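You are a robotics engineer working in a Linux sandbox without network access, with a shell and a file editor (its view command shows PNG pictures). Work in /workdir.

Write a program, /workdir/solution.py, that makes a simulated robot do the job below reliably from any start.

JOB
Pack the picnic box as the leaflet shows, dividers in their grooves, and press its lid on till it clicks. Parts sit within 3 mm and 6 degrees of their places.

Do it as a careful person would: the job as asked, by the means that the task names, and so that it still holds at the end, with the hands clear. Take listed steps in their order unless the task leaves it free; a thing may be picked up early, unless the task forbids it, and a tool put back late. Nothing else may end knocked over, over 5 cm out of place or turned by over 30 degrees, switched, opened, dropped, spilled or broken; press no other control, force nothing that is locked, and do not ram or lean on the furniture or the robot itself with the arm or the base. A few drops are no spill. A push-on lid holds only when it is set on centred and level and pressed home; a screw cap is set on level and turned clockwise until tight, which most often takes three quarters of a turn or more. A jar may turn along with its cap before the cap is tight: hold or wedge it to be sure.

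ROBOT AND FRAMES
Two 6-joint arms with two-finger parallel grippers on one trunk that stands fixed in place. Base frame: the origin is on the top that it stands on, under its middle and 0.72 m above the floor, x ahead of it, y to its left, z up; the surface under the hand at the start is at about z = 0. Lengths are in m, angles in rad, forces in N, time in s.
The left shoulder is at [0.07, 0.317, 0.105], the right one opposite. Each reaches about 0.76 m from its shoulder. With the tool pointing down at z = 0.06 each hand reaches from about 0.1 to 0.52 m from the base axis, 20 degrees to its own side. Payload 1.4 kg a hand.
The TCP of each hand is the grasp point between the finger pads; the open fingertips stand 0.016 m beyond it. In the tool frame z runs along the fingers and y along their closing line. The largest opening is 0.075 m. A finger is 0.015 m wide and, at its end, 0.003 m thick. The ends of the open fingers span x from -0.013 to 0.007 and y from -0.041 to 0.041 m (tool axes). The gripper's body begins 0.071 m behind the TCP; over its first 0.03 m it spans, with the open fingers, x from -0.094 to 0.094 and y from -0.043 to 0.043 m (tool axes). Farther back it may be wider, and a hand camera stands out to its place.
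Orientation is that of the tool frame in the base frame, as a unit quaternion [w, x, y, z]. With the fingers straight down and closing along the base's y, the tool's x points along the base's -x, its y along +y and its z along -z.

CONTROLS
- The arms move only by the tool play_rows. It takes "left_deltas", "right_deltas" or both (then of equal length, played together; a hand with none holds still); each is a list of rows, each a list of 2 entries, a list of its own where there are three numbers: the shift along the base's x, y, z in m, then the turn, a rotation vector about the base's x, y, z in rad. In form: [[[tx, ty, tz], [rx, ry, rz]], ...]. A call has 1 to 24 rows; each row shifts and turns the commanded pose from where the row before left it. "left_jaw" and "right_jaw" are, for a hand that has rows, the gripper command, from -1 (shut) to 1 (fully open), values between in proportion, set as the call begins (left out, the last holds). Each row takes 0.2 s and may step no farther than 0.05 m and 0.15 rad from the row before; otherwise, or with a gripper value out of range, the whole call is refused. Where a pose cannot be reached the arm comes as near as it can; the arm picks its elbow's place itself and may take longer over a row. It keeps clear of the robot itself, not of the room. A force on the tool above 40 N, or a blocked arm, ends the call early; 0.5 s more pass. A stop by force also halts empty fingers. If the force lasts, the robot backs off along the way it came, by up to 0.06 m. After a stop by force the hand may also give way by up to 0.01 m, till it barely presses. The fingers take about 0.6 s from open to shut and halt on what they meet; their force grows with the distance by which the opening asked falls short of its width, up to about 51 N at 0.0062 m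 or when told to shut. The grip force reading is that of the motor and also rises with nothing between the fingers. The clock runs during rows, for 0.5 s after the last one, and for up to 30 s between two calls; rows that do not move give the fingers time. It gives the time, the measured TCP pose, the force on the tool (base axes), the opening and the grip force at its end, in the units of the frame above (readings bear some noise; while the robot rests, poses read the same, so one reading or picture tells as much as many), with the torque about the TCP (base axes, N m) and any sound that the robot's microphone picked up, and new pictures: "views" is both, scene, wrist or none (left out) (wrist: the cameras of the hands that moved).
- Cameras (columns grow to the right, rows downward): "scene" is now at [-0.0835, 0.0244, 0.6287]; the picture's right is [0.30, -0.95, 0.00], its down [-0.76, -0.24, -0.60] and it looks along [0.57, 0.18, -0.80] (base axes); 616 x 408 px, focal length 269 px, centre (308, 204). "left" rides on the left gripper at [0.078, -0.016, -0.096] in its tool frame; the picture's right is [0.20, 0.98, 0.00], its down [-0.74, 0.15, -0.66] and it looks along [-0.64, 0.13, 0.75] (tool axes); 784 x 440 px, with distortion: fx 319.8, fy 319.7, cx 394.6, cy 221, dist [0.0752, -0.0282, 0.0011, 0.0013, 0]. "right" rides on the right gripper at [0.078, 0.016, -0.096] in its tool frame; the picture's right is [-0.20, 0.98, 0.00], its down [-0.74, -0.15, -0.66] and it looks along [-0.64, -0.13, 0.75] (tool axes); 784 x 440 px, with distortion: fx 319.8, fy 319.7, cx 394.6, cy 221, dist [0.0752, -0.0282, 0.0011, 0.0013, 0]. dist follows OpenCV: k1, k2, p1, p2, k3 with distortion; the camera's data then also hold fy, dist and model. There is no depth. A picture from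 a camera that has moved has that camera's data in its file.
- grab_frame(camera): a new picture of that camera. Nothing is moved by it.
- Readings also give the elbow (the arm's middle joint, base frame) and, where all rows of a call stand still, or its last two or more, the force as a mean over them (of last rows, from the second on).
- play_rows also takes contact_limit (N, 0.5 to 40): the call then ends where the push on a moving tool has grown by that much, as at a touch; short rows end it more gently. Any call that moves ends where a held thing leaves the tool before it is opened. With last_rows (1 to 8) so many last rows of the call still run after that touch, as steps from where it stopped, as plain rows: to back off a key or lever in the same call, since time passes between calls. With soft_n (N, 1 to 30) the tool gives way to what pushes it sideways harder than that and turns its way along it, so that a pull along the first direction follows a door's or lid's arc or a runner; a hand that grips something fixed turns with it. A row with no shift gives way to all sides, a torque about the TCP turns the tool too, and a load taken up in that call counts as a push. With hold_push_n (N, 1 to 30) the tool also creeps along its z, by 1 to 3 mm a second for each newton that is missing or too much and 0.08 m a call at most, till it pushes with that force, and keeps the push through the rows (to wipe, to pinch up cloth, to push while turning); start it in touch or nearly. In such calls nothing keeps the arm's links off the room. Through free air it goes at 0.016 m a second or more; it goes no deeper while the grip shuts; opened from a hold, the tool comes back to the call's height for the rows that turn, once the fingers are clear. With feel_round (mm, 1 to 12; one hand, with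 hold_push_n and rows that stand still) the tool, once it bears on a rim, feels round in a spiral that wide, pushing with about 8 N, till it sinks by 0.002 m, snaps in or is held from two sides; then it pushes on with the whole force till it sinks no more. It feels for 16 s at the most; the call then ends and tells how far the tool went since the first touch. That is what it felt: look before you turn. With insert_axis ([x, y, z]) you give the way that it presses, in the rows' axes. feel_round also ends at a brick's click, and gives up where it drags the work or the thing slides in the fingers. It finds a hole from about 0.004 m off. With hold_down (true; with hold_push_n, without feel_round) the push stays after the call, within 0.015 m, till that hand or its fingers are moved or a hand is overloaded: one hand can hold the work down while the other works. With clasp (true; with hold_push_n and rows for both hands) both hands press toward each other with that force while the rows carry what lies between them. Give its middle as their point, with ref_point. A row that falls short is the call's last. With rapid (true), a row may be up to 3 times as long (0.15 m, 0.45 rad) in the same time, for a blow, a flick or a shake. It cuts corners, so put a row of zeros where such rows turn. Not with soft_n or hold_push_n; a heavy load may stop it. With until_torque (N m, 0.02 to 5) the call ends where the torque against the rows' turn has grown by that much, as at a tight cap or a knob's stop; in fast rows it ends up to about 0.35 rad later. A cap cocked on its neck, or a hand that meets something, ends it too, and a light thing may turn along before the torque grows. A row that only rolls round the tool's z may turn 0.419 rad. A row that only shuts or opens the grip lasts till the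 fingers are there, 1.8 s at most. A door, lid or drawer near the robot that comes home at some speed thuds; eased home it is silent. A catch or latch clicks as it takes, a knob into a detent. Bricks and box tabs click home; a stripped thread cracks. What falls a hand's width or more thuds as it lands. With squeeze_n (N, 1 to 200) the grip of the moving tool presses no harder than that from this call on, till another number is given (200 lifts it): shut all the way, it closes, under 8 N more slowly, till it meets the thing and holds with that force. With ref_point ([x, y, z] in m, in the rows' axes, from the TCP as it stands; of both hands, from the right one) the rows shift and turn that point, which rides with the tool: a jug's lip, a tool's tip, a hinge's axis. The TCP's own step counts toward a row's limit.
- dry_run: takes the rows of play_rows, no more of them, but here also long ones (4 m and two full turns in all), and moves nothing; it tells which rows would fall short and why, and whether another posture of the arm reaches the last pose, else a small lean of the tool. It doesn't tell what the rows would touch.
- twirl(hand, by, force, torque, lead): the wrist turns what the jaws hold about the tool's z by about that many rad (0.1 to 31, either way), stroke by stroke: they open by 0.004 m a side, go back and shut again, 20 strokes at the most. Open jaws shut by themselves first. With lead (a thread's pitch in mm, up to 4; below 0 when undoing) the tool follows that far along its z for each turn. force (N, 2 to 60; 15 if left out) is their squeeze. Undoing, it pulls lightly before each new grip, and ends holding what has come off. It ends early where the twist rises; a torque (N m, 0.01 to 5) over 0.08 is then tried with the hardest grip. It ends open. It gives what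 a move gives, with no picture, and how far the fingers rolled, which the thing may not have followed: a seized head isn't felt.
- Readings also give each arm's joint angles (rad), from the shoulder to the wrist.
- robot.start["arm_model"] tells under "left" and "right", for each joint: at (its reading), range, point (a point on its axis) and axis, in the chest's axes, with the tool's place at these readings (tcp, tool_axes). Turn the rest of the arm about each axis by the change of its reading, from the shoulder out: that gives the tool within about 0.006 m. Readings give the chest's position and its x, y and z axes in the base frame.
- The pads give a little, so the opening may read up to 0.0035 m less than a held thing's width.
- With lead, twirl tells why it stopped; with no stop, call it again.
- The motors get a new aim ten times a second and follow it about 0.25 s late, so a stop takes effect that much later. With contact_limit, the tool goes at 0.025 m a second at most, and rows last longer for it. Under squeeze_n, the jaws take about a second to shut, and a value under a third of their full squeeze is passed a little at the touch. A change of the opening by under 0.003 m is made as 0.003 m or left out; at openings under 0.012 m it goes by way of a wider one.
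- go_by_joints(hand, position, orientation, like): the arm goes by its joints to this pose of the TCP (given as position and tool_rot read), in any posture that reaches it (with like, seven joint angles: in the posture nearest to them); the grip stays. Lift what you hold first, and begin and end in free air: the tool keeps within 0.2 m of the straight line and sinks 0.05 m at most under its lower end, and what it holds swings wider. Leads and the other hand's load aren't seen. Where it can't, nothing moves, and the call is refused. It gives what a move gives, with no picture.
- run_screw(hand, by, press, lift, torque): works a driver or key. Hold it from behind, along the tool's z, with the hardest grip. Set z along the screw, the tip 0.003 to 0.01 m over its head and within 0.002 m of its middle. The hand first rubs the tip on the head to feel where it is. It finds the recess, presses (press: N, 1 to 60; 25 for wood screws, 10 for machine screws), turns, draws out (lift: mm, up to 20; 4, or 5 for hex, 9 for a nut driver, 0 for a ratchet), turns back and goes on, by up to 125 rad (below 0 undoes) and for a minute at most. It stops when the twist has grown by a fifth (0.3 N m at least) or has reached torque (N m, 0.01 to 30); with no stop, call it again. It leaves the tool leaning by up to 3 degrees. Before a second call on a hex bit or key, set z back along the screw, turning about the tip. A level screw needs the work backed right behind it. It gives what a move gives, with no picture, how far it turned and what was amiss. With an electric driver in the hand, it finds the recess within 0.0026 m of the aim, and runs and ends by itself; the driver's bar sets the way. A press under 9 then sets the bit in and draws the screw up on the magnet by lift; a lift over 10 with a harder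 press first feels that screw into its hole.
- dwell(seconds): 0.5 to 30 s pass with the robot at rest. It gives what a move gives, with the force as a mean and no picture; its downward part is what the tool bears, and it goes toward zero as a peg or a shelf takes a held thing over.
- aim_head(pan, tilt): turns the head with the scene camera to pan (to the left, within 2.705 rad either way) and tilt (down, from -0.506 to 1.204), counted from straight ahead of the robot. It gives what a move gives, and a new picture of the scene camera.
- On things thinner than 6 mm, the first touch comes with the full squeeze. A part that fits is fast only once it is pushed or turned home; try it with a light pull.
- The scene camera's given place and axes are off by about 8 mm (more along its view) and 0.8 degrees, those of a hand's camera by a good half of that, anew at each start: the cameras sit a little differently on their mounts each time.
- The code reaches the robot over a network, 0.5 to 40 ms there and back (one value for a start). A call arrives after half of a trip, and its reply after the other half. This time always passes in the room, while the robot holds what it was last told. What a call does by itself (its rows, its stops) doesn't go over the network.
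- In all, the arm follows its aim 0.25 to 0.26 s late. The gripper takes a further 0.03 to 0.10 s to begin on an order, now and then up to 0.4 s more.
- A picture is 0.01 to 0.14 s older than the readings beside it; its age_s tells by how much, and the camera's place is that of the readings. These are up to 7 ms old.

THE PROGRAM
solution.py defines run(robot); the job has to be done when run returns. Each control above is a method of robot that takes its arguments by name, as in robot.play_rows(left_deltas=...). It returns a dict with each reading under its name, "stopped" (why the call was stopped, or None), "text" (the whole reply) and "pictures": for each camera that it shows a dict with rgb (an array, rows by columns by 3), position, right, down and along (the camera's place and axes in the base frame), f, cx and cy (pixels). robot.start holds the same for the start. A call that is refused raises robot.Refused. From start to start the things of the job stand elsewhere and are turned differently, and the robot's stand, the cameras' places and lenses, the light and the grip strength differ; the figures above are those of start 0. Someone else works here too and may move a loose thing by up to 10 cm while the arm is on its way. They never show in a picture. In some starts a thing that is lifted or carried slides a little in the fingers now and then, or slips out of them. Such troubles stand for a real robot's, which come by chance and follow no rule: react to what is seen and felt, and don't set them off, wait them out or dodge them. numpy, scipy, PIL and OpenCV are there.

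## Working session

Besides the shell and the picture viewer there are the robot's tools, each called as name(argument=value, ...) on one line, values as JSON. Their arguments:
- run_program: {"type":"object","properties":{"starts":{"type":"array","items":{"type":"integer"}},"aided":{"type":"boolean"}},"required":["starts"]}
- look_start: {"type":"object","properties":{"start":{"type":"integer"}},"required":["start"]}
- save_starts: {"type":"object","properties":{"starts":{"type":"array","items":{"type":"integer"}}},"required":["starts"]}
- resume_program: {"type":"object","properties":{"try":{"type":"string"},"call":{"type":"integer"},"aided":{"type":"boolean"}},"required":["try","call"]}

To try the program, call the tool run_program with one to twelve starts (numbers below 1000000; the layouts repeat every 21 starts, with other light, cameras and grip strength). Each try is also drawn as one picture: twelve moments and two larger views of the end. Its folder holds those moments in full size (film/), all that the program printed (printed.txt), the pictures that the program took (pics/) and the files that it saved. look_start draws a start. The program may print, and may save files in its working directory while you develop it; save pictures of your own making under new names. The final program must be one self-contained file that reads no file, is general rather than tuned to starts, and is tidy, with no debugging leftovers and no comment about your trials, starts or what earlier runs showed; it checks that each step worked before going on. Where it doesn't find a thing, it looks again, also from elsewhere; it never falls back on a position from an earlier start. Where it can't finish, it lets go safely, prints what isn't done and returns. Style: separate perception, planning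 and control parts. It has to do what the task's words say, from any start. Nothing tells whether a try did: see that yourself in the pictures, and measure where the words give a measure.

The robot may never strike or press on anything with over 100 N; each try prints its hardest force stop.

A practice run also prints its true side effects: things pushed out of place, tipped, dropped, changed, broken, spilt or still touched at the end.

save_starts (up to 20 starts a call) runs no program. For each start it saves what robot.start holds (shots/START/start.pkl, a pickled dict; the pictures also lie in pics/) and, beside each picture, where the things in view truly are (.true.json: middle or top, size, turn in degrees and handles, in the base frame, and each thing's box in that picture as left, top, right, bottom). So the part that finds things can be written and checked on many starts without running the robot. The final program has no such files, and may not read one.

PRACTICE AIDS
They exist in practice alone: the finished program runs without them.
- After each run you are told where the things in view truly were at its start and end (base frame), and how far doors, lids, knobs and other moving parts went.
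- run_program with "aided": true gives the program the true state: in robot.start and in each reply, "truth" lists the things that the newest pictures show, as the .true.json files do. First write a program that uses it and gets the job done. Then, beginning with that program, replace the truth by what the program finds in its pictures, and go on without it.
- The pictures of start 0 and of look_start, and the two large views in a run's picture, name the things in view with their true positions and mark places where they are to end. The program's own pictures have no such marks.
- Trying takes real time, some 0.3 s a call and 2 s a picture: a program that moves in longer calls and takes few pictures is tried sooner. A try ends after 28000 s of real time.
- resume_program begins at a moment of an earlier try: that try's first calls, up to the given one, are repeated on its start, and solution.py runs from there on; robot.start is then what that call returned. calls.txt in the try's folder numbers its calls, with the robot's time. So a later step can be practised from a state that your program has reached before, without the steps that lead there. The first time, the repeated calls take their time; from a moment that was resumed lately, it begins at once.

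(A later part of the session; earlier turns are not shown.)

```bash
cd /workdir && ls && wc -l src/*.py && cat src/f_control.py
```

```text
__pycache__
a.py
b.py
ba0.py
build.py
col.py
dev.py
e.py
e.txt
fing.py
fit0.py
held.py
jt.py
jw.py
lag.py
lag2.py
ld.py
lg.py
lg.sh
main.py
mont.py
pics
pk.py
probe.py
rd.py
rec.py
rect.py
replay.py
runs
rv.py
shots
smoke.py
snap.py
sol_rec.py
solution.py
src
start0
sub.py
t_fing.py
t_fing2.py
t_log.py
t_plan.py
t_scene.py
tr.py
tune.py
v
viz.py
zm.py
zoom.py
    91 src/a_geom.py
   254 src/b_parts.py
   253 src/c_image.py
   602 src/d_scene.py
   355 src/e_plan.py
   554 src/f_control.py
  2109 total
# ======================================================================================
# Control: moving an arm
# ======================================================================================

class Setback(Exception):
    """A step did not work out and has to be begun again."""


class Arm:
    """Moves one hand, and passes on to the scene what the robot reports."""

    STRIDE, SWING, ROWS = 0.04, 0.14, 24
    STICTION = np.array([6, 7, 12, 10, 7, 6]) * 1e-3    # how far a joint's aim may stray before it follows
    SETTLING = (2.2, -1.6, 1.05, -0.5, 0)

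    def __init__(self, robot, planner, hand):
        self.robot, self.planner, self.scene, self.hand = robot, planner, planner.scene, hand
        self.command, self.settled = hand.reading, 1
        self.snapped = False    # whether the lid has been heard to snap on while this hand held it

    def _length(self, step):
        return max(norm(step[:3]) / self.STRIDE, norm(step[3:]) / self.SWING)

    def _falls_short(self, reply):
        return any(key.startswith(self.hand.name + " hand") for key in reply)

    def play(self, *readings, still=0, opening=None, **options):
        """Lead the arm through readings, a row or more for each."""
        name, rows = self.hand.name, []
        for start, end in zip((self.command, *readings), readings):
            step = step_between(start, end)
            count = int(self._length(step)) + 1
            rows += [(step / count).reshape(2, 3).tolist()] * count
        rows += [[[0, 0, 0], [0, 0, 0]]] * still
        if opening is not None:
            options[name + "_jaw"] = float(np.clip(2 * opening / OPEN - 1, -1, 1))
        for first in range(0, len(rows), self.ROWS):
            try:
                reply = self.robot.play_rows(**{name + "_deltas": rows[first:first + self.ROWS]}, **options)
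            except self.robot.Refused as refusal:
                self.resume()
                raise Setback(str(refusal))
            self.scene.read(reply)
            self.snapped |= self.hand.held is self.scene.lid and any(word in reply.get("heard", "") for word in ("snap", "click"))
            log("HEARD", reply["heard"]) if "heard" in reply else 0  #DEV
            short = self._falls_short(reply)
            if short and readings:
                self.planner.barred.append((self.hand, self.hand.truth(readings[-1])))
            if short or reply["stopped"]:
                log("STOP", reply["stopped"], [(k, v) for k, v in reply.items() if " hand" in k])  #DEV
                self.resume()
                raise Setback(reply["stopped"] or "the arm does not reach there")
        self.command = readings[-1] if readings else self.command

    def resume(self):
        """Go on from where the tool has got to."""
        self.command, self.settled = self.hand.reading, 0

    def _reading_for(self, pose):
        reading = self.hand.reading_for(pose)
        if self.hand.linkage.joints(reading)[2] < Linkage.BEND + 0.08:
            self.planner.barred.append((self.hand, pose))
            raise Setback("the arm would be overstretched")
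        return reading

    def _rocked(self, reading, amount):
        """A reading with every joint rocked a little, in the way that shifts the fingertips least."""
        linkage = self.hand.linkage
        joints = linkage.joints(reading)
        ways = np.array(list(itertools.product((1,), *[(1, -1)] * 4, (1,)))) * self.STICTION
        way = ways[norm((linkage.tool(joints + ways) - linkage.tool(joints))[:, :3, 3]).argmin()]
        rocked = (joints + amount * way).clip(np.minimum(linkage.LOW, joints), np.maximum(linkage.HIGH, joints))
        return linkage.tool(rocked) @ inverse(linkage.tool(joints)) @ reading

    def slide(self, *poses, settle=True, **options):
        """Go straight through true poses. Rocking the joints on the way keeps their friction from holding them back."""
        way = [self.command]
        for pose in poses:
            start, step = way[-1], step_between(way[-1], self._reading_for(pose))
            count = max(int(max(norm(step[:3]) / (9 * MM), norm(step[3:]) / 0.07)) + 1, min(len(poses), 2))
            way += [stepped(start, step * k / count) for k in range(1, count + 1)]
        amounts = [1.6 * (-1) ** k for k in range(len(way) - 2, 0, -1)] + list(self.SETTLING if settle else [0])
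        self.play(*map(self._rocked, way[1:] + way[-1:] * len(self.SETTLING), amounts), **options)
        lag = step_between(self.command, self.hand.reading)
        log("   slide", lag * 1e3, self.hand.force)  #DEV
        if settle and (norm(lag[:3]) < 2.5 * MM or self.settled == 0):
            self.settled += 1
            self.command = stepped(self.command, lag / min(self.settled, 6))

    def miss(self, pose, lever=25 * MM):
        """How far the worst of the points within a lever's length of the pads is from where it should be."""
        step = step_between(self.hand.pose @ shift(*BITE), pose @ shift(*BITE))
        return max(norm(step[:3]), lever * norm(step[3:]))

    def steer(self, goal, tolerance, lever=25 * MM, rounds=3, watch=(), **options):
        """Slide to a goal, which each look refines, until the tool is seen within the tolerance of it."""
        for _ in range(rounds):
            self.slide(goal(), **options)
            self.look(*watch)
            log("   miss", step_between(self.hand.pose, goal()) * 1e3)  #DEV
            if self.miss(goal(), lever) < tolerance:
                return
        if self.miss(goal(), lever) > tolerance + 3 * MM:
            raise Setback("the hand does not get where it should")

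    def lowest(self, pose):
        """The height of the lowest point of the gripper, or of what it holds, at a tool pose."""
        return carry(pose, load_points(self.hand))[:, 2].min()

    def above(self, pose):
        """A pose raised clear of everything on the table, with the wrist bent no further than it can."""
        linkage = self.hand.linkage
        reading = self.hand.reading_for(raised(self.hand, pose, max(self.planner.cruise() - self.lowest(pose), 0)))
        joints = linkage.joints(reading)
        eased = np.r_[joints[:3], joints.clip(linkage.LOW + 0.03, linkage.HIGH - 0.03)[3:]]
        return self.hand.truth(linkage.tool(eased) @ inverse(linkage.tool(joints)) @ reading)

    def rise(self):
        if self.lowest(self.hand.pose) < self.planner.cruise() - 8 * MM:
            self.slide(self.above(self.hand.pose), settle=False)
        if self.lowest(self.hand.pose) < self.planner.cruise() - 14 * MM:
            self.resume()
            self.slide(self.above(self.hand.pose))

    def reaches(self, *poses):
        """Ask the robot whether it would travel to a true pose and slide on to others; if not, the last is barred."""
        self.rise()
        readings = [self.hand.reading_for(pose) for pose in poses]
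        way = [self.command, *self.planner.route(self.hand, self.hand.reading, readings[0])[5::5], *readings[1:]]
        rows = [step_between(start, end).reshape(2, 3).tolist() for start, end in zip(way, way[1:])]
        reply = self.robot.dry_run(**{self.hand.name + "_deltas": rows})
        if self._falls_short(reply):
            log("BARRED", reply["text"][:130])  #DEV
            self.planner.barred.append((self.hand, poses[-1]))
        return not self._falls_short(reply)

    def travel(self, pose, opening=None):
        """Go over everything on the table to a true pose."""
        self.rise()
        way, kept = self.planner.route(self.hand, self.hand.reading, self._reading_for(pose)), [self.command]
        for reading, after in zip(way[1:], way[2:]):
            if self._length(step_between(kept[-1], after)) >= 1:
                kept.append(reading)
        self.play(*kept[1:], way[-1], still=1, opening=opening)
        log("   travel", step_between(self.hand.pose, pose) * 1e3)  #DEV

    def look(self, *watch):
        """Take a picture, which has to show the watched things."""
        self.scene.observe(self.hand.name, self.robot.grab_frame(camera=self.hand.name)["pictures"][self.hand.name])
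        self.expect(*watch)

    def expect(self, *things):
        for thing in things:
            if not self.scene.shows(thing):
                if thing is not self.hand.held:
                    self.scene.lose(thing)
                raise Setback("the %s is not where it was" % thing.kind.name)

    def close(self, width, squeeze):
        """Shut the fingers on something of a width: with a force, or else step by step until it is slightly dented."""
        if squeeze:
            return self.play(still=1, opening=0, squeeze_n=squeeze)
        for dent in (-0.6, 3.2, 6.3, 9.4):
            with contextlib.suppress(Setback):      # food that gives is easily mistaken for food that has gone
                self.play(still=2, opening=width - dent * MM, squeeze_n=200)
            log(" dent", dent, self.hand.width * 1e3, self.hand.grip)  #DEV
            if dent > 0 and (self.hand.grip > 1.2 or self.holds(width)):
                return

    def holds(self, width):
        """Whether the fingers bear on something of about this width."""
        forces = [self.hand.grip]
        while np.mean(forces) < 1.2 and len(forces) < 3:
            with contextlib.suppress(Setback):
                self.play(still=1)
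            forces.append(self.hand.grip)
        log(" holds", self.hand.width * 1e3, width * 1e3, forces)  #DEV
        return np.mean(forces) > 0.5 and 0.5 * width < self.hand.width < 1.2 * width + 3 * MM


# ======================================================================================
# Control: the job
# ======================================================================================

class Packer:
    """Packs the parts one by one, and checks each step by sight or touch."""

    ATTEMPTS = 12

    def __init__(self, robot):
        self.robot, self.scene = robot, Scene(robot.start)
        self.planner = Planner(self.scene)
        self.arms = {hand: Arm(robot, self.planner, hand) for hand in self.planner.hands}
        self.attempts, self.placings = Counter(), Counter()
        self.reviews, self.reviewed = 0, False
        self.since = 0      # the count of pictures when the last review began
        self.move, self.unseen = None, 0
        self.gaze = robot.start["head pan, tilt"]

    @property
    def closed(self):
        return any(arm.snapped for arm in self.arms.values())

    def run(self):
        self.scene.observe("scene", self.robot.start["pictures"]["scene"])
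        self.finish()

    def finish(self):
        while (thing := self.upcoming()) and self.attempts[thing] < self.ATTEMPTS:
            checkpoint(self, thing)  #DEV
            self.attempts[thing] += 1
            try:
                self.advance(thing)
            except Setback as setback:
                print("Setback with the %s: %s" % (thing.kind.name, setback))
                log("SETBACK", setback)  #DEV
        self.withdraw()
        undone = [t.kind.name for t in self.scene.parts if not t.packed or self.planner.misfit(t) > 1]
        undone += ["lid"] * (not self.closed)
        print("Not done: " + ", ".join(undone) if undone else "The box is packed and its lid has clicked home.")

    def leeway(self, thing):
        """The share of the tolerance that a part may use up: little at first, more once it has been set right."""
        return max(min(0.5 + 0.17 * self.placings[thing], 1.2), 0.95 * (self.reviews > 0))

    def upcoming(self):
        """The thing to deal with next; the box itself stands for a look at it from both sides."""
        scene = self.scene
        held = [hand.held for hand in self.arms if hand.held]
        if held or self.closed:
            return None if self.closed else held[0]
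        part = self.planner.next_part()
        if not scene.box.sure or not (part or self.reviewed):
            return scene.box
        return part or scene.lid

    def advance(self, thing):
        """Bring a thing one stage nearer to where it belongs."""
        self.steady()
        if thing is self.scene.box:
            return self.review()
        self.locate(self.scene.box)
        if not isinstance(thing.parent, Hand):
            self.locate(thing)
            packable = thing.parent is self.scene.box and thing.kind is not LID
            if packable and (self.verified(thing) or not self.mendable(thing)):
                log("PACKED", thing.kind.name, "%.2f" % self.planner.misfit(thing))  #DEV
                thing.packed = True
                return
            self.pick(thing)
            self.reviewed &= thing.kind is LID or self.reviews > 2
        self.scene.focus, arm = thing, self.arms[thing.parent]
        if self.move.spot is not None or self.unseen > 1 or not self.planner.set_down(arm.hand, self.planner.delivery(thing), self.move.width):
            self.set_aside(arm)
        elif thing.kind in DIVIDERS:
            self.insert(arm)
        elif thing.kind is LID:
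            self.cover(arm)
        else:
            self.put(arm, lambda: self.planner.delivery(thing), self.scene.box)

    def steady(self):
        """Make sure that what should be in a hand still is, and that both hands are clear of the table's things."""
        for hand, arm in self.arms.items():
            if hand.held:
                arm.play(still=3)
            if hand.held and not arm.holds(hand.girth):
                arm.look()
                if not self.scene.shows(hand.held) or hand.held.kind.squeeze:
                    print("The %s has slipped out of the fingers." % hand.held.kind.name)
                    self.scene.lose(hand.held)
                    arm.play(still=2, opening=min(hand.girth + 20 * MM, OPEN))
            arm.rise()

    def withdraw(self):
        """Set down whatever is still held, and draw both hands back."""
        for hand, arm in self.arms.items():
            steps = [] if self.closed else [self.steady, lambda: hand.held and self.set_aside(arm)]
            for step in steps + [lambda: hand.held and self.lower(arm), lambda: arm.travel(self.planner.parking(hand))]:
                with contextlib.suppress(Setback):
                    step()

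    # ---- looking ----------------------------------------------------------------------

    def overview(self, sideways=0.0, down=0.0):
        reply = self.robot.aim_head(pan=self.gaze[0] + sideways, tilt=min(self.gaze[1] + down, 1.2))
        self.scene.read(reply)
        self.scene.observe("scene", reply["pictures"]["scene"])

    def make_way(self, arm, point):
        """Draw the other arm back if it stands near a point."""
        for other in self.arms.values():
            if other is not arm and self.planner.crowds(other.hand, arm.hand, point):
                other.travel(self.planner.parking(other.hand, point))

    def inspect(self, point, across=np.zeros(3), distance=0.07):
        """Look at a point with the hand that reaches it best, across a direction if one is given."""
        for _ in range(12):
            hand, pose = self.planner.viewpoint(point, across, distance)
            arm = self.arms[hand]
            self.make_way(arm, point)
            if arm.reaches(pose):
                break
        else:
            raise Setback("no hand gets a view of it")
        arm.travel(pose, opening=None if hand.held or hand.width > 20 * MM else OPEN)
        arm.look()
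        return arm

    def review(self):
        """Look at the box from its long side and its short side, and note which parts are still in their places."""
        box = self.scene.box
        self.locate(box)
        packed, self.since = [thing for thing in self.scene.parts if thing.packed], self.scene.count
        for thing in packed:
            thing.packed = not thing.kind.small
        try:
            for axis in (0, 1) if packed else (1,):
                self.inspect(box.middle, box.pose[:3, axis], 0.09)
        finally:
            for thing in packed:
                thing.packed = thing.seen > self.since and self.planner.misfit(thing) < 0.95
        self.reviewed = len(packed) == len(self.scene.parts)
        self.reviews += self.reviewed
        log("REVIEW", " ".join("%.2f" % self.planner.misfit(t) + "?" * (t.seen <= self.since) for t in packed))  #DEV

    def mendable(self, thing):
        """Whether a part that is off its place can be taken out again."""
        return self.attempts[thing] < self.ATTEMPTS - 2 and self.planner.choose(thing) is not None

    def verified(self, thing):
        """Whether a part in the box is in its place; if that is in doubt, it is looked at from two sides."""
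        for axis in (0, 1):
            if thing.seen <= self.since or self.leeway(thing) < self.planner.misfit(thing) < 3:
                self.inspect(thing.middle, thing.pose[:3, axis] if thing.kind in DIVIDERS else self.scene.box.pose[:3, axis])
        if thing.lost:
            raise Setback("it is not where it was put")
        return self.planner.misfit(thing) <= self.leeway(thing)

    def lookouts(self, thing):
        """Look ever more widely for a thing, pausing after each look."""
        yield
        if thing.parent:
            yield self.inspect(thing.middle, thing.pose[:3, 0])
        yield self.overview()
        if thing.known:
            yield self.inspect(thing.middle, distance=0.1)
        for hand, arm in self.arms.items():
            arm.travel(self.planner.parking(hand))
        for sideways, down in ((0, 0), (0.5, -0.15), (-0.6, 0), (0, 0.25)):
            yield self.overview(sideways, down)
        for point in self.planner.beats(thing):
            with contextlib.suppress(Setback):
                self.inspect(point, distance=0.1)
            yield

    def locate(self, thing):
        """Find a thing and confirm it from close by."""
        self.scene.focus = thing
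        for _ in self.lookouts(thing):
            if not thing.lost and not thing.sure:
                count = self.scene.count
                for axis in (0, 1):
                    if not thing.sure:
                        self.inspect(thing.middle, np.zeros(3) if thing.kind.small and not axis else thing.pose[:3, axis])
                if thing.seen > count:
                    thing.sure = True
                else:
                    self.scene.refute(thing)
                    if thing.kind.small and self.planner.next_part() is not thing:
                        raise Setback("it was something else")
            if not thing.lost:
                return
        self.scene.phantoms.clear()
        self.scene.unsearched[:] = 1
        self.attempts[thing] += self.ATTEMPTS // 3
        raise Setback("the %s is not to be found" % thing.kind.name)

    # ---- taking -----------------------------------------------------------------------

    def approach(self, thing):
        """Hover over a thing, ready for the best grip on it as it is seen from there."""
        prefer = None
        for _ in range(40):
            move = self.planner.choose(thing, prefer)
            if move is None:
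                break
            arm, pose = self.arms[move.hand], thing.pose @ move.tool
            if prefer and prefer[0] is arm.hand and arm.miss(arm.above(pose), 0.06) < 25 * MM:
                if arm.reaches(arm.above(pose), pose):
                    return arm, move
                continue
            log("pick", thing.kind.name, move.hand.name, np.array(move.cost) * (1, 1e3), thing.middle * 1e3, "tilt %.0f" % (np.arccos(-(thing.pose @ move.tool)[2, 2]) / DEG), move.spot is None)  #DEV
            self.make_way(arm, thing.middle)
            if arm.reaches(arm.above(pose), pose):
                arm.travel(arm.above(pose), move.opening)
                arm.look(thing)
                prefer = move.hand, pose
        self.planner.barred.clear()
        thing.sure = False
        raise Setback("no grip reaches it")

    def pick(self, thing):
        arm, move = self.approach(thing)
        height = carry(thing.pose, thing.kind.points)[:, 2].max() + 7 * MM - arm.lowest(thing.pose @ move.tool)
        arm.steer(lambda: raised(arm.hand, thing.pose @ move.tool, np.clip(height, 10 * MM, 40 * MM)), 3 * MM,
                  watch=[thing], opening=move.opening)
        arm.steer(lambda: thing.pose @ move.tool, 1.8 * MM)
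        arm.close(move.width, thing.kind.squeeze)
        if not arm.holds(move.width):
            arm.play(still=3, opening=move.opening)
            self.scene.lose(thing)
            raise Setback("the fingers did not close on it")
        self.scene.take(arm.hand, thing, inverse(move.tool), move.width)
        self.move, self.unseen = move, 0
        arm.rise()

    # ---- setting down -----------------------------------------------------------------

    def bring(self, arm, target, parent):
        """Carry the held thing to above a target; gives a function for the tool's pose there, and the room it has."""
        thing = arm.hand.held

        def goal(offset=np.eye(4)):
            return target() @ choice[0] @ offset @ inverse(thing.local)

        self.make_way(arm, target()[:3, 3])
        while choice := self.planner.set_down(arm.hand, target(), self.move.width):
            if arm.reaches(arm.above(goal()), goal()):
                break
        else:
            raise Setback("it cannot be set down as it is held")
        log("bring room", choice[1] * 1e3)  #DEV
        arm.travel(arm.above(goal()))
        arm.look(*[parent] * bool(parent))
        if not self.scene.shows(thing) and self.unseen < 2:
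            self.unseen += 1
            raise Setback("it is not seen in the fingers")
        return goal, choice[1]

    def release(self, arm, parent, opening):
        thing = arm.hand.held
        arm.play(still=2, opening=max(opening, arm.hand.width + 3.2 * MM))
        self.scene.leave(arm.hand, parent, self.planner.place(thing)[2, 3] if parent else self.scene.level(thing.middle))
        self.placings[thing] += parent is not None
        arm.rise()
        if thing.kind in DIVIDERS:
            arm = self.inspect(thing.middle, thing.pose[:3, 0])
        else:
            arm.look()
        arm.expect(thing)
        log("DONE", thing.kind.name, "%.2f" % self.planner.misfit(thing), self.planner.error(thing))  #DEV

    def put(self, arm, target, parent):
        goal, room = self.bring(arm, target, parent)
        if parent is None and not self.planner.vacant(arm.hand.held, target()):
            raise Setback("something lies on the spot")
        if parent:
            arm.steer(lambda: shift(z=35 * MM) @ goal(), 1.2 * MM, watch=[parent])
        arm.steer(goal, (1.2 if parent else 2.5) * MM, rounds=2)
        self.release(arm, parent, min(self.move.width + 2 * np.clip(room, 1.2 * MM, 6 * MM), OPEN))

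    def set_aside(self, arm):
        """Set the held thing down on a free spot, to be taken again in a better grip."""
        spot, hand = self.move.spot, arm.hand
        if spot is None or not self.planner.vacant(hand.held, spot) or not self.planner.set_down(hand, spot, self.move.width):
            spot = self.move.spot = self.planner.refuge(hand, self.move.width)
        if spot is None:
            raise Setback("there is no free spot for it")
        self.put(arm, lambda: spot, None)

    def lower(self, arm):
        """Lower the held thing where it is until it touches, and let go."""
        with contextlib.suppress(Setback):
            arm.slide(shift(z=-arm.lowest(arm.hand.pose)) @ arm.hand.pose, settle=False, contact_limit=4)
        self.release(arm, None, OPEN)

    def square(self, arm):
        """Press the held divider on the box's floor in a light grip, so that it sits square in the fingers."""
        thing, box = arm.hand.held, self.scene.box
        ratings = [self.planner.set_down(arm.hand, pose, self.move.width) for pose in self.planner.stands(thing)]
        side = np.argmin([rating[2] if rating else np.inf for rating in ratings])
        goal, _ = self.bring(arm, lambda: self.planner.stands(thing)[side], box)
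        arm.steer(lambda: goal(shift(z=14 * MM)), 2 * MM, watch=[box])
        arm.slide(goal(shift(z=-3 * MM)), settle=False, opening=0, squeeze_n=5)
        arm.close(self.move.width, thing.kind.squeeze)
        arm.look()
        self.scene.seat(arm.hand, FLOOR)
        log("   seated", twist_of(arm.hand.held.local @ self.move.tool) * 1e3, arm.hand.force)  #DEV

    def insert(self, arm):
        """Feel the far end into its groove and push it home along the box, then feel the near end down into its own."""
        thing, box = arm.hand.held, self.scene.box
        self.square(arm)
        goal, _ = self.bring(arm, lambda: self.planner.place(thing), box)
        half, near = thing.kind.half[0], -np.sign((goal() @ thing.local)[:3, 0] @ box.pose[:3, :2].sum(1))

        def stage(height, back, dip=7, far_side=0, near_side=0):
            """The tool's pose for the near end's height, the far end's dip and either end's sidestep, in mm."""
            end = shift(near * half)
            slant = turn(2, near * (near_side - far_side) * MM / half / 2) @ turn(1, -near * dip * MM / half / 2)
            return goal(shift(near * back * MM, near_side * MM, height * MM) @ end @ slant @ inverse(end))

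        def offset():
            """How far the divider's middle is from its place, back towards the near end and up."""
            there = inverse(goal() @ thing.local) @ thing.pose
            return near * there[0, 3], there[2, 3]

        arm.steer(lambda: stage(34, 9), 1.5 * MM, half, watch=[box, thing])
        arm.steer(lambda: stage(25, 9), 0.9 * MM, half)
        for sway, home in ((1.2, 2.2), (2, 2.8), (3, 3.4)):
            first = 5 if thing.kind is LONG_DIVIDER else 7.5
            ways = zip((first, first - 1, first - 2, first - 3, first - 4, 0, -1), sway * np.array([0, 1, -1, 1, -1, 0.4, 0]))
            arm.slide(*[stage(25, back, 7, side, side / 2) for back, side in ways])
            self.scene.jostle()
            arm.look()
            log("   home", np.array(offset()) * 1e3, self.planner.error(thing))  #DEV
            if offset()[0] < home * MM:
                break
        else:
            raise Setback("it has not found its first groove")
        arm.steer(lambda: stage(24, -0.6, 5), 0.9 * MM, half, rounds=2)
        ways = zip((22, 21, 20, 19, 18, 15), (0, 1.2, -1.2, 1.8, -1.8, 0))
        arm.slide(*[stage(height, -0.5, 2, 0, side) for height, side in ways])
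        for _ in range(2):
            self.scene.jostle()
            arm.look()
            log("   in", np.array(offset()) * 1e3, self.planner.error(thing), arm.hand.force)  #DEV
            if arm.hand.force[2] > 6 and offset()[1] > 9 * MM:
                raise Setback("it has not found its second groove")
            arm.slide(stage(-1, 0, 0))
        self.release(arm, box, 15 * MM)

    def cover(self, arm):
        """Set the lid on, centred and level, and press it ever harder until it snaps."""
        lid, box = arm.hand.held, self.scene.box
        goal, _ = self.bring(arm, lambda: self.planner.place(lid), box)
        arm.steer(lambda: goal(shift(z=24 * MM)), 1.5 * MM, 0.1, watch=[box])
        arm.steer(lambda: goal(shift(z=13 * MM)), 1 * MM, 0.1)
        seat = goal()
        arm.slide(shift(z=2 * MM) @ seat)
        for depth in range(3, 28, 4):
            if not arm.snapped and arm.hand.force[2] < 28:
                arm.play(arm.hand.reading_for(shift(z=-depth * MM) @ seat), still=2)
                log("   press", depth, arm.hand.force)  #DEV
        arm.slide(seat, settle=False)
        if not arm.snapped:
            self.scene.jostle()
            raise Setback("it has not snapped on")
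        self.release(arm, box, self.move.width + 16 * MM)


def run(robot):
    Packer(robot).run()
```

```bash
cd /workdir && cat src/e_plan.py
```

```text
# ======================================================================================
# Planning
# ======================================================================================

IMPOSSIBLE = 1e3


def _gripper_cloud():
    """Points on a shut gripper, and the side that each moves to as it opens."""
    points = []
    for z in (15.8, 14, 12, 10, 8, 5.5, 3, 0, -4, -8, -13, -19, -26, -35, -47, -55):
        back, front, inner, outer = (np.interp(z, FINGER[:, 0], column) for column in FINGER.T[1:])
        across = np.linspace(back, front, 4 if z > -10 else 5)
        points += [(x, side * outer, z, side) for side in (-1, 1) for x in across]
        points += [(x, side * inner, z, side) for side in (-1, 1) for x in (back, front)]
    points += [(x, y, z, 0) for x in (-94, -45, 10) for y in (-62, -25, 25, 62) for z in (-58, -95)]
    points += [(x, y, z, 0) for x, z in ((35, -125), (68, -96), (86, -89), (102, -108), (-80, -166)) for y in (-27, 0, 27)]
    points = np.array(points, float)
    return points[:, :3] * MM, points[:, 3:] * (0, 1, 0)


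GRIPPER, GRIPPER_SIDES = _gripper_cloud()
PADS = (abs(GRIPPER[:, 1]) < 1 * MM) & (GRIPPER[:, 2] > -15 * MM)


def gripper_points(width):
    return GRIPPER + GRIPPER_SIDES * np.reshape(width, np.shape(width) + (1, 1)) / 2


def load_points(hand):
    """Points on a gripper and on what it holds, in the tool's frame."""
    held = [carry(hand.held.local, hand.held.kind.points)] if hand.held else []
    return np.vstack([gripper_points(hand.width), *held])


def clearance(points, obstacles, enough, floor=True):
    """For each set of points, the distance to the table or the nearest (solid, pose)."""
    flat = points.reshape(-1, 3)
    room = np.minimum(flat[:, 2], enough) if floor else np.full(len(flat), enough)
    low, high = flat.min(0), flat.max(0)
    for solid, pose in obstacles:
        centre = pose[:3, :3] @ solid.centre + pose[:3, 3]
        extent = abs(pose[:3, :3]) @ (solid.high - solid.low) / 2 + enough
        if (centre + extent > low).all() and (centre - extent < high).all():
            near = np.flatnonzero(flat[:, 2] < centre[2] + extent[2])
            near = near[(abs(flat[near, :2] - centre[:2]) < extent[:2]).all(1)]
            room[near] = np.minimum(room[near], solid.distance(carry(inverse(pose), flat[near])))
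    return room.reshape(points.shape[:-1]).min(-1)


@dataclass(eq=False)
class Grip:
    """A way of holding a part: the tool's pose in the part's frame, up to the part's symmetry."""
    tool: np.ndarray
    width: float
    span: float     # the width as the open fingers pass it
    cost: float
    final: bool     # whether the part may go into the box held like this


def spins(kind):
    return turn(2, np.arange(0, 360, 10 if kind.is_round else 180) * DEG)


def grips(kind):
    """Steep grips for the box, flat ones for a long reach, and ones from the side for a toppled thing."""
    if kind in DIVIDERS:
        ways = itertools.product((0, 10, 20), (0,), kind.bites, (0,), (0,))
    elif kind is LID:
        ways = [*itertools.product((-15, 0, 10, 20, 30, 40), (0,), kind.bites, (0, 90), (0,)),
                *itertools.product((47, 54, 59, 63), (0, -15), kind.bites, (0, -15, 15), (0,)),
                *itertools.product((47, 54, 59, 63), (0,), kind.bites, (90, 78, 102), (0,))]
    else:
        sides = (0,) if kind.is_round else (0, 90)
        ways = [*itertools.product((-44, -36, -15, 0, 10, 20, 30, 40), (0,), kind.bites, sides, (0,)),
                *itertools.product((47, 53, 57, 62, 68), (0, -5, -9)[:3 * kind.is_round or 1], kind.bites[-2:], sides, (0,)),
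                *itertools.product((47, 54), (0,), kind.bites[:1], (0,), (0, -14, 14)),
                *itertools.product((-90, -70, 70, 90), (0,), kind.bites[:len(kind.topples)], (0,), (0,))]
    found = []
    for pitch, offset, bite, side, roll in ways:
        tool = (shift(offset * MM, 0, bite * MM) @ turn(2, side * DEG) @ turn(0, roll * DEG) @ turn(1, -pitch * DEG)
                @ DOWN @ shift(*-BITE))
        skew = abs((side + 45) % 90 - 45)
        width = 2 * kind.solids[0].high[0 if side > 45 else 1]
        cost = 0.15 * kind.bites.index(bite) + 0.3 * (side > 45) + 0.1 * (abs(roll) + skew) + abs(offset) * 0.15 * kind.small
        final = not side and not roll and -20 < pitch <= (40 if kind.small else 20)
        found.append(Grip(tool, width, width + 0.6 * MM * skew, cost, final))
    return found


@dataclass
class Move:
    """One pick and set-down: the hand, its pose in the part's frame, and the part's next resting pose."""
    hand: Hand
    tool: np.ndarray
    width: float
    opening: float
    spot: np.ndarray = None     # None for the part's place in the box


class Planner:
    """Chooses hands, grips, stops on the way and routes."""

    def __init__(self, scene):
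        self.scene = scene
        self.hands = list(scene.hands.values())
        self.barred = []    # (hand, tool pose) that the robot would not reach

    def place(self, thing):
        """Where the leaflet puts a thing, in the base frame."""
        if thing.kind is LID:
            return self.scene.box.pose @ shift(z=20 * MM)
        kind, u, v, angle = PLAN[self.scene.parts.index(thing)]
        level = FLOOR + CUP_FLOOR * (kind in CAKES)
        return self.scene.box.pose @ shift(u * MM, v * MM, level) @ turn(2, angle * DEG)

    def delivery(self, thing):
        """Where a thing is let go: just above its place, and for a cake halfway towards the middle of its cup."""
        pose = shift(z=0.5 * MM) @ self.place(thing)
        if thing.kind in CAKES:
            cup = self.scene.parts[self.scene.parts.index(thing) - len(CAKES)]
            pose[:2, 3] += (cup.middle - self.place(cup)[:3, 3])[:2] / 2
        return pose

    def stands(self, thing):
        """Two slanting poses in which a divider can be stood on the box's floor, clear of the grooves."""
        middle = self.scene.box.pose @ shift(0 if thing.kind is LONG_DIVIDER else -40 * MM, -24.5 * MM, FLOOR)
        along = heading(self.place(thing)) - heading(middle)
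        return [middle @ turn(2, along + slant * DEG) for slant in (-22, 22)]

    def misfit(self, thing):
        """How far a thing is from its place, as a share of what is allowed."""
        if thing.lost or thing.parent is not self.scene.box:
            return np.inf
        kind, off = thing.kind, inverse(self.place(thing)) @ thing.pose
        cosine = off[2, 2] if kind.is_round else (abs(np.diag(off)[:3]).sum() - 1) / 2
        shares = [norm(carry(off, kind.middle[None])[0] - kind.middle) / (3 * MM), np.arccos(min(cosine, 1)) / (6 * DEG)]
        if not kind.small:
            shares.append(abs(carry(off, kind.points)[:, 2] - kind.points[:, 2]).max() / (3.5 * MM))
        return max(shares)

    def error(self, thing):  #DEV
        off = inverse(self.place(thing)) @ thing.pose  #DEV
        off = off @ turn(2, -heading(off) if thing.kind.is_round else np.pi * (off[0, 0] < 0))  #DEV
        return np.r_[(carry(off, thing.kind.middle[None])[0] - thing.kind.middle) / MM, rotvec(off[:3, :3]) / DEG]  #DEV
  #DEV
    def next_part(self):
        """The first part in the leaflet's order that is not yet packed; of like parts, the nearest goes first."""
        parts = self.scene.parts
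        first = next((thing for thing in parts if not thing.packed), None)
        if first is None or first.parent:
            return first
        nearest = min((thing for thing in parts if thing.kind is first.kind and not thing.parent),
                      key=lambda t: np.inf if t.lost else min(norm(t.middle - hand.linkage.base) for hand in self.hands))
        i, j = parts.index(first), parts.index(nearest)
        parts[i], parts[j] = nearest, first
        return nearest

    def cruise(self):
        """A height above everything on the table but the leaflet."""
        lid = self.scene.lid
        return (90 if lid.parent is self.scene.box else 68) * MM

    def obstacles(self, *but):
        poses = [(t, t.pose) for t in self.scene.things if t.known and t not in but and not isinstance(t.parent, Hand)]
        fixed = [(solid, np.eye(4)) for solid in TRUNK]
        fixed += [(solid, shift(*hand.linkage.base)) for solid in FOOT for hand in self.hands]
        return [(solid, pose) for thing, pose in poses for solid in thing.solids] + fixed

    def _slack(self, hand, poses):
        """How far a hand's joints keep from their limits at true poses; none where the robot has declined to go."""
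        slack = hand.linkage.slack(hand.reading_for(poses, rounds=1))
        for barred in (pose for owner, pose in self.barred if owner is hand):
            alike = (poses * barred)[..., :3, :3].sum((-1, -2)) > 1 + 2 * np.cos(12 * DEG)
            slack[alike & (norm(poses[..., :3, 3] - barred[:3, 3]) < 0.02)] = 0
        return slack

    def _rate(self, thing, pose, tools, widths, gap, tolerance=-0.2 * MM):
        """Cost per hand of each tool pose (part's frame) on a thing at a pose, and the room it leaves."""
        poses = pose @ tools
        slack = np.array([np.minimum(self._slack(hand, poses), self._slack(hand, raised(hand, poses, 0.045)) + 0.03)
                          for hand in self.hands])
        room = np.full(slack.shape[1:], -1.0)
        usable = slack.max(0) > 0.04
        if usable.any():
            own = [(solid, pose) for solid in thing.solids[1:] if thing.kind is LID]
            widths = np.broadcast_to(widths, usable.shape)[usable]
            shut = gripper_points(np.maximum(widths - 5 * MM, 0.75 * widths))[:, PADS]
            points = carry(poses[usable], np.hstack([gripper_points(widths + 2 * gap), shut]))
            room[usable] = clearance(points, self.obstacles(thing) + own, 10 * MM)
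        elbow = np.array([hand.linkage.joints(poses)[..., 2] for hand in self.hands])
        cost = (np.exp(-(slack.clip(0) - 0.04) / 0.12) + 1.5 * np.exp(-(elbow.clip(0.5) - 0.5) / 0.25)
                + 2 * np.exp(-room.clip(-2 * MM) / (1.5 * MM)) + 3 * (1 + poses[..., 2, 2]))
        return np.where((slack > 0.04) & (room > -tolerance), cost, IMPOSSIBLE), room

    def choose(self, thing, prefer=None):
        """The best next move for a thing, straight into the box or by way of a free spot; None if there is none."""
        kind, options = thing.kind, grips(thing.kind)
        tools = spins(kind) @ np.array([grip.tool for grip in options])[:, None]
        spans = np.array([[grip.span] for grip in options])
        own = np.array([grip.cost for grip in options])
        final = np.array([grip.final for grip in options])

        def rate(pose):
            return self._rate(thing, pose, tools, spans, 3.5 * MM)[0].min(-1)

        put = np.full((2, len(options)), IMPOSSIBLE)
        put[:, final] = self._rate(thing, self.delivery(thing), tools[final], spans[final], 1.5 * MM)[0].min(-1)
        gap = (1.5 if thing.parent and kind.small else 3.5) * MM
        pick, room = self._rate(thing, thing.pose, tools, spans, gap)
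        if prefer:
            kept = inverse(thing.pose) @ prefer[1]
            pick += 0.5 * (3 - (tools[..., :3, :3] * kept[:3, :3]).sum((-1, -2))).clip(max=0.6)
            pick[1 - self.hands.index(prefer[0])] += 1
        take = pick.min(-1) + own
        plans = [(take + put, None)]
        if kind not in DIVIDERS and 2.8 < plans[0][0].min() and take.min() < IMPOSSIBLE:
            for standing, leaning, lying in self._stops(thing):
                upright = rate(standing)
                onward = (upright + own + put).min() + 1
                plans.append((take + upright + onward, standing))
                if min(total.min() for total, _ in plans) >= IMPOSSIBLE:
                    plans += [(take + rate(pose) + onward + 1, pose) for pose in leaning]
                    for pose in lying:
                        there = rate(pose)
                        plans.append((take + there + (there + own + upright).min() + onward + 3, pose))
        total, spot = min(plans, key=lambda plan: plan[0].min())
        if total.min() >= IMPOSSIBLE:
            return None
        hand, index = np.unravel_index(total.argmin(), total.shape)
        grip, spin = options[index], pick[hand, index].argmin()
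        gap += np.clip(room[index, spin] / 2, 0, 4.5 * MM)
        move = Move(self.hands[hand], tools[index, spin], grip.width, min(grip.span + 2 * gap, OPEN), spot)
        move.cost = total.min(), room[index, spin]  #DEV
        return move

    def _stops(self, thing):
        """Poses at free spots: each an upright one, ones that keep the thing's lean, and ones that leave it lying."""
        kind, lean = thing.kind, np.arccos(min(abs(thing.pose[2, 2]), 1))
        for spot in self._free_spots(thing):
            turned = [resting(kind, turn(2, yaw) @ thing.pose, spot[:3, 3]) for yaw in np.arange(12) * 30 * DEG]
            for k in range(1 if kind.is_round else 6):
                leaning = turned if k == 0 and 3 * DEG < lean < 35 * DEG else []
                yield spot @ turn(2, k * 30 * DEG), leaning, turned if k == 0 and lean >= 35 * DEG else []

    def refuge(self, hand, width):
        """A free spot at which the held thing can be set down as it is held; None if there is none."""
        stops = list(self._stops(hand.held))
        poses = [stop[0] for stop in stops] + [pose for stop in stops for pose in stop[1] + stop[2]]
        return next((pose for pose in poses if self.set_down(hand, pose, width)), None)

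    def vacant(self, thing, pose):
        return clearance(carry(pose, thing.kind.points), self.obstacles(thing, self.scene.mat), 5 * MM, floor=False) > 2 * MM

    def _free_spots(self, thing):
        """Bare, level places to set a thing down: one handy for each arm, and one that both reach."""
        grid = np.stack(np.meshgrid(np.arange(-0.4, 0.4, 0.015), np.arange(-0.27, 0.13, 0.015), [0.0]), -1)
        points = carry(self.scene.mat.pose, grid.reshape(-1, 3))
        inside = self.scene.on_mat(points)
        size = thing.kind.radius if thing.kind.small else norm(thing.kind.half)
        room = clearance(points[:, None] + (0, 0, 0.017), self.obstacles(thing, self.scene.mat), 0.2, floor=False) - size
        level = (abs(inside) > size + 5 * MM) if thing.kind.small else inside > 0.07
        reach = np.array([norm(points - hand.linkage.base) for hand in self.hands])
        crowding = 2 * np.exp(-room / 0.025) + IMPOSSIBLE * ~(level & (room > 8 * MM)) + 0.3 * (inside < 0)
        awkward = ((reach - 0.33) / 0.13) ** 2
        points[:, 2] = MAT.height * (inside > 0)
        costs = [crowding + extra for extra in (*awkward, awkward.mean(0))]
        picks = dict.fromkeys(cost.argmin() for cost in costs if cost.min() < 4)
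        return [shift(*points[i]) @ turn(2, heading(self.scene.mat.pose)) for i in picks]

    def set_down(self, hand, pose, width):
        """The spin of the held thing at a pose that suits the hand best, its room and its cost; None if none does."""
        thing, options = hand.held, spins(hand.held.kind)
        costs, room = self._rate(thing, pose, options @ inverse(thing.local), width, 1.5 * MM, tolerance=1.5 * MM)
        cost = costs[self.hands.index(hand)]
        return (options[cost.argmin()], room[cost.argmin()], cost.min()) if cost.min() < IMPOSSIBLE else None

    def viewpoint(self, point, across, distance):
        """A hand, and its pose for a look at a point from a distance; the view crosses a direction, if one is given."""
        tilts, swings, further = (grid.ravel() for grid in np.meshgrid(
            np.arange(0, 67, 11) * DEG, np.arange(-100, 101, 20) * DEG, (0, 0.04, 0.1, 0.2)))
        views = []
        for hand in self.hands:
            x, y, _ = point - hand.linkage.base
            poses = shift(*point) @ turn(2, np.arctan2(y, x)) @ turn(1, -tilts) @ turn(2, swings) @ DOWN
            poses[:, :3, 3] += (0.2 * poses[:, :3, 0] - poses[:, :3, 2]) * (distance + 16 * MM + further)[:, None]
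            poses[:, 2, 3] += (self.cruise() - carry(poses, load_points(hand))[..., 2].min(1)).clip(0)
            room = clearance(carry(poses, gripper_points(OPEN)), self.obstacles(), 12 * MM)
            slack = self._slack(hand, poses)
            costs = (np.hypot(x, y) + 0.17 * tilts + 0.05 * abs(swings) + 5 * further + 50 * (12 * MM - room)
                     + (poses[:, :3, 0] @ across) ** 2 + 0.2 * np.exp(-slack.clip(0) / 0.15)
                     + IMPOSSIBLE * ((slack < 0.06) | (room < 2 * MM)))
            views.append((costs.min(), hand, poses[costs.argmin()]))
        return min(views, key=lambda view: view[0])[1:]

    def beats(self, thing):
        """Points to search from close by: where a thing's paint was seen from afar, then where least has been seen."""
        scene, points = self.scene, []
        for hint in scene.hints.pop(thing.kind, [])[::-1]:
            taken = points + [t.middle for t in scene.parts if t.sure]
            if all(norm((hint - point)[:2]) > 0.025 for point in taken):
                points.append(hint)
        near = norm(AROUND_MAT[:, None] - AROUND_MAT) < 0.08
        for k in range(18 * scene.mat.known):
            if k % 2 and points:
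                yield points.pop(0)
                continue
            cells = carry(scene.mat.pose, AROUND_MAT)
            reach = np.min([norm(cells - hand.linkage.base) for hand in self.hands], 0)
            odds = scene.unsearched * (reach > 0.08) * (reach < 0.78) * (norm(cells) > 0.08)
            best = (odds * (near @ odds)).argmax()
            scene.unsearched[near[best]] *= 0.4
            yield cells[best]

    def parking(self, hand, point=np.zeros(3)):
        """A pose out of the way, close to the arm's foot; swung well aside if the other arm has to reach near there."""
        outward = np.sign(hand.linkage.base[1]) * (65 if norm(point - hand.linkage.base) < 0.22 else 15) * DEG
        return shift(*hand.linkage.base) @ turn(2, outward) @ shift(0.28 if hand.held is self.scene.lid else 0.2, 0, 0.15) @ DOWN

    def crowds(self, idle, busy, point):
        """Whether an idle hand stands near the line on which the other arm reaches for a point."""
        line = np.linspace(busy.linkage.base, point, 12)
        here = idle.pose[:3, 3]
        return norm((line - here)[:, :2]).min() < 0.3 and norm(here - self.parking(idle, point)[:3, 3]) > 0.04

    def route(self, hand, start, goal):
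        """Readings along a free way between two readings, clear of the table's things and the leaflet."""
        linkage, obstacles = hand.linkage, self.obstacles()
        cloud = load_points(hand)
        first, last = linkage.joints(start), linkage.joints(goal)
        share = np.linspace(0, 1, 41)
        straight = linkage.tool(first + (last - first) * share[:, None])
        true = hand.pose @ inverse(hand.reading)
        lowest = carry(true @ straight, cloud)[..., 2].min(1)
        bulge = np.sin(share * np.pi).clip(0) ** 0.7
        sag = (np.minimum(np.interp(share, (0, 1), lowest[[0, -1]]), self.cruise()) - lowest).clip(0)
        detours = np.array(list(itertools.product(*[(0, -0.05, 0.05, -0.12, 0.12)] * 2, (0, 0.02, 0.05))))
        best = None
        for detour in detours[norm(detours).argsort(kind="stable")]:
            way = straight.copy()
            way[:, :3, 3] += np.outer(sag, (0, 0, 1)) + np.outer(bulge, detour)
            room = clearance(carry(true @ way, cloud), obstacles, 15 * MM)
            merit = room.min() - min(room[0], room[-1]) - (linkage.slack(way[1:-1]).min() < 0.005)
            if best is None or merit > best[0]:
                best = merit, way
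            if merit > -1 * MM:
                break
        return best[1]


def raised(hand, poses, height):
    """Tool poses lifted by a height, and drawn in as far as a stretched arm needs for that."""
    lifted = shift(z=height) @ poses
    lifted[..., :3, 3] += hand.linkage.overreach(lifted @ inverse(poses) @ hand.reading_for(poses, rounds=1))
    return lifted
```

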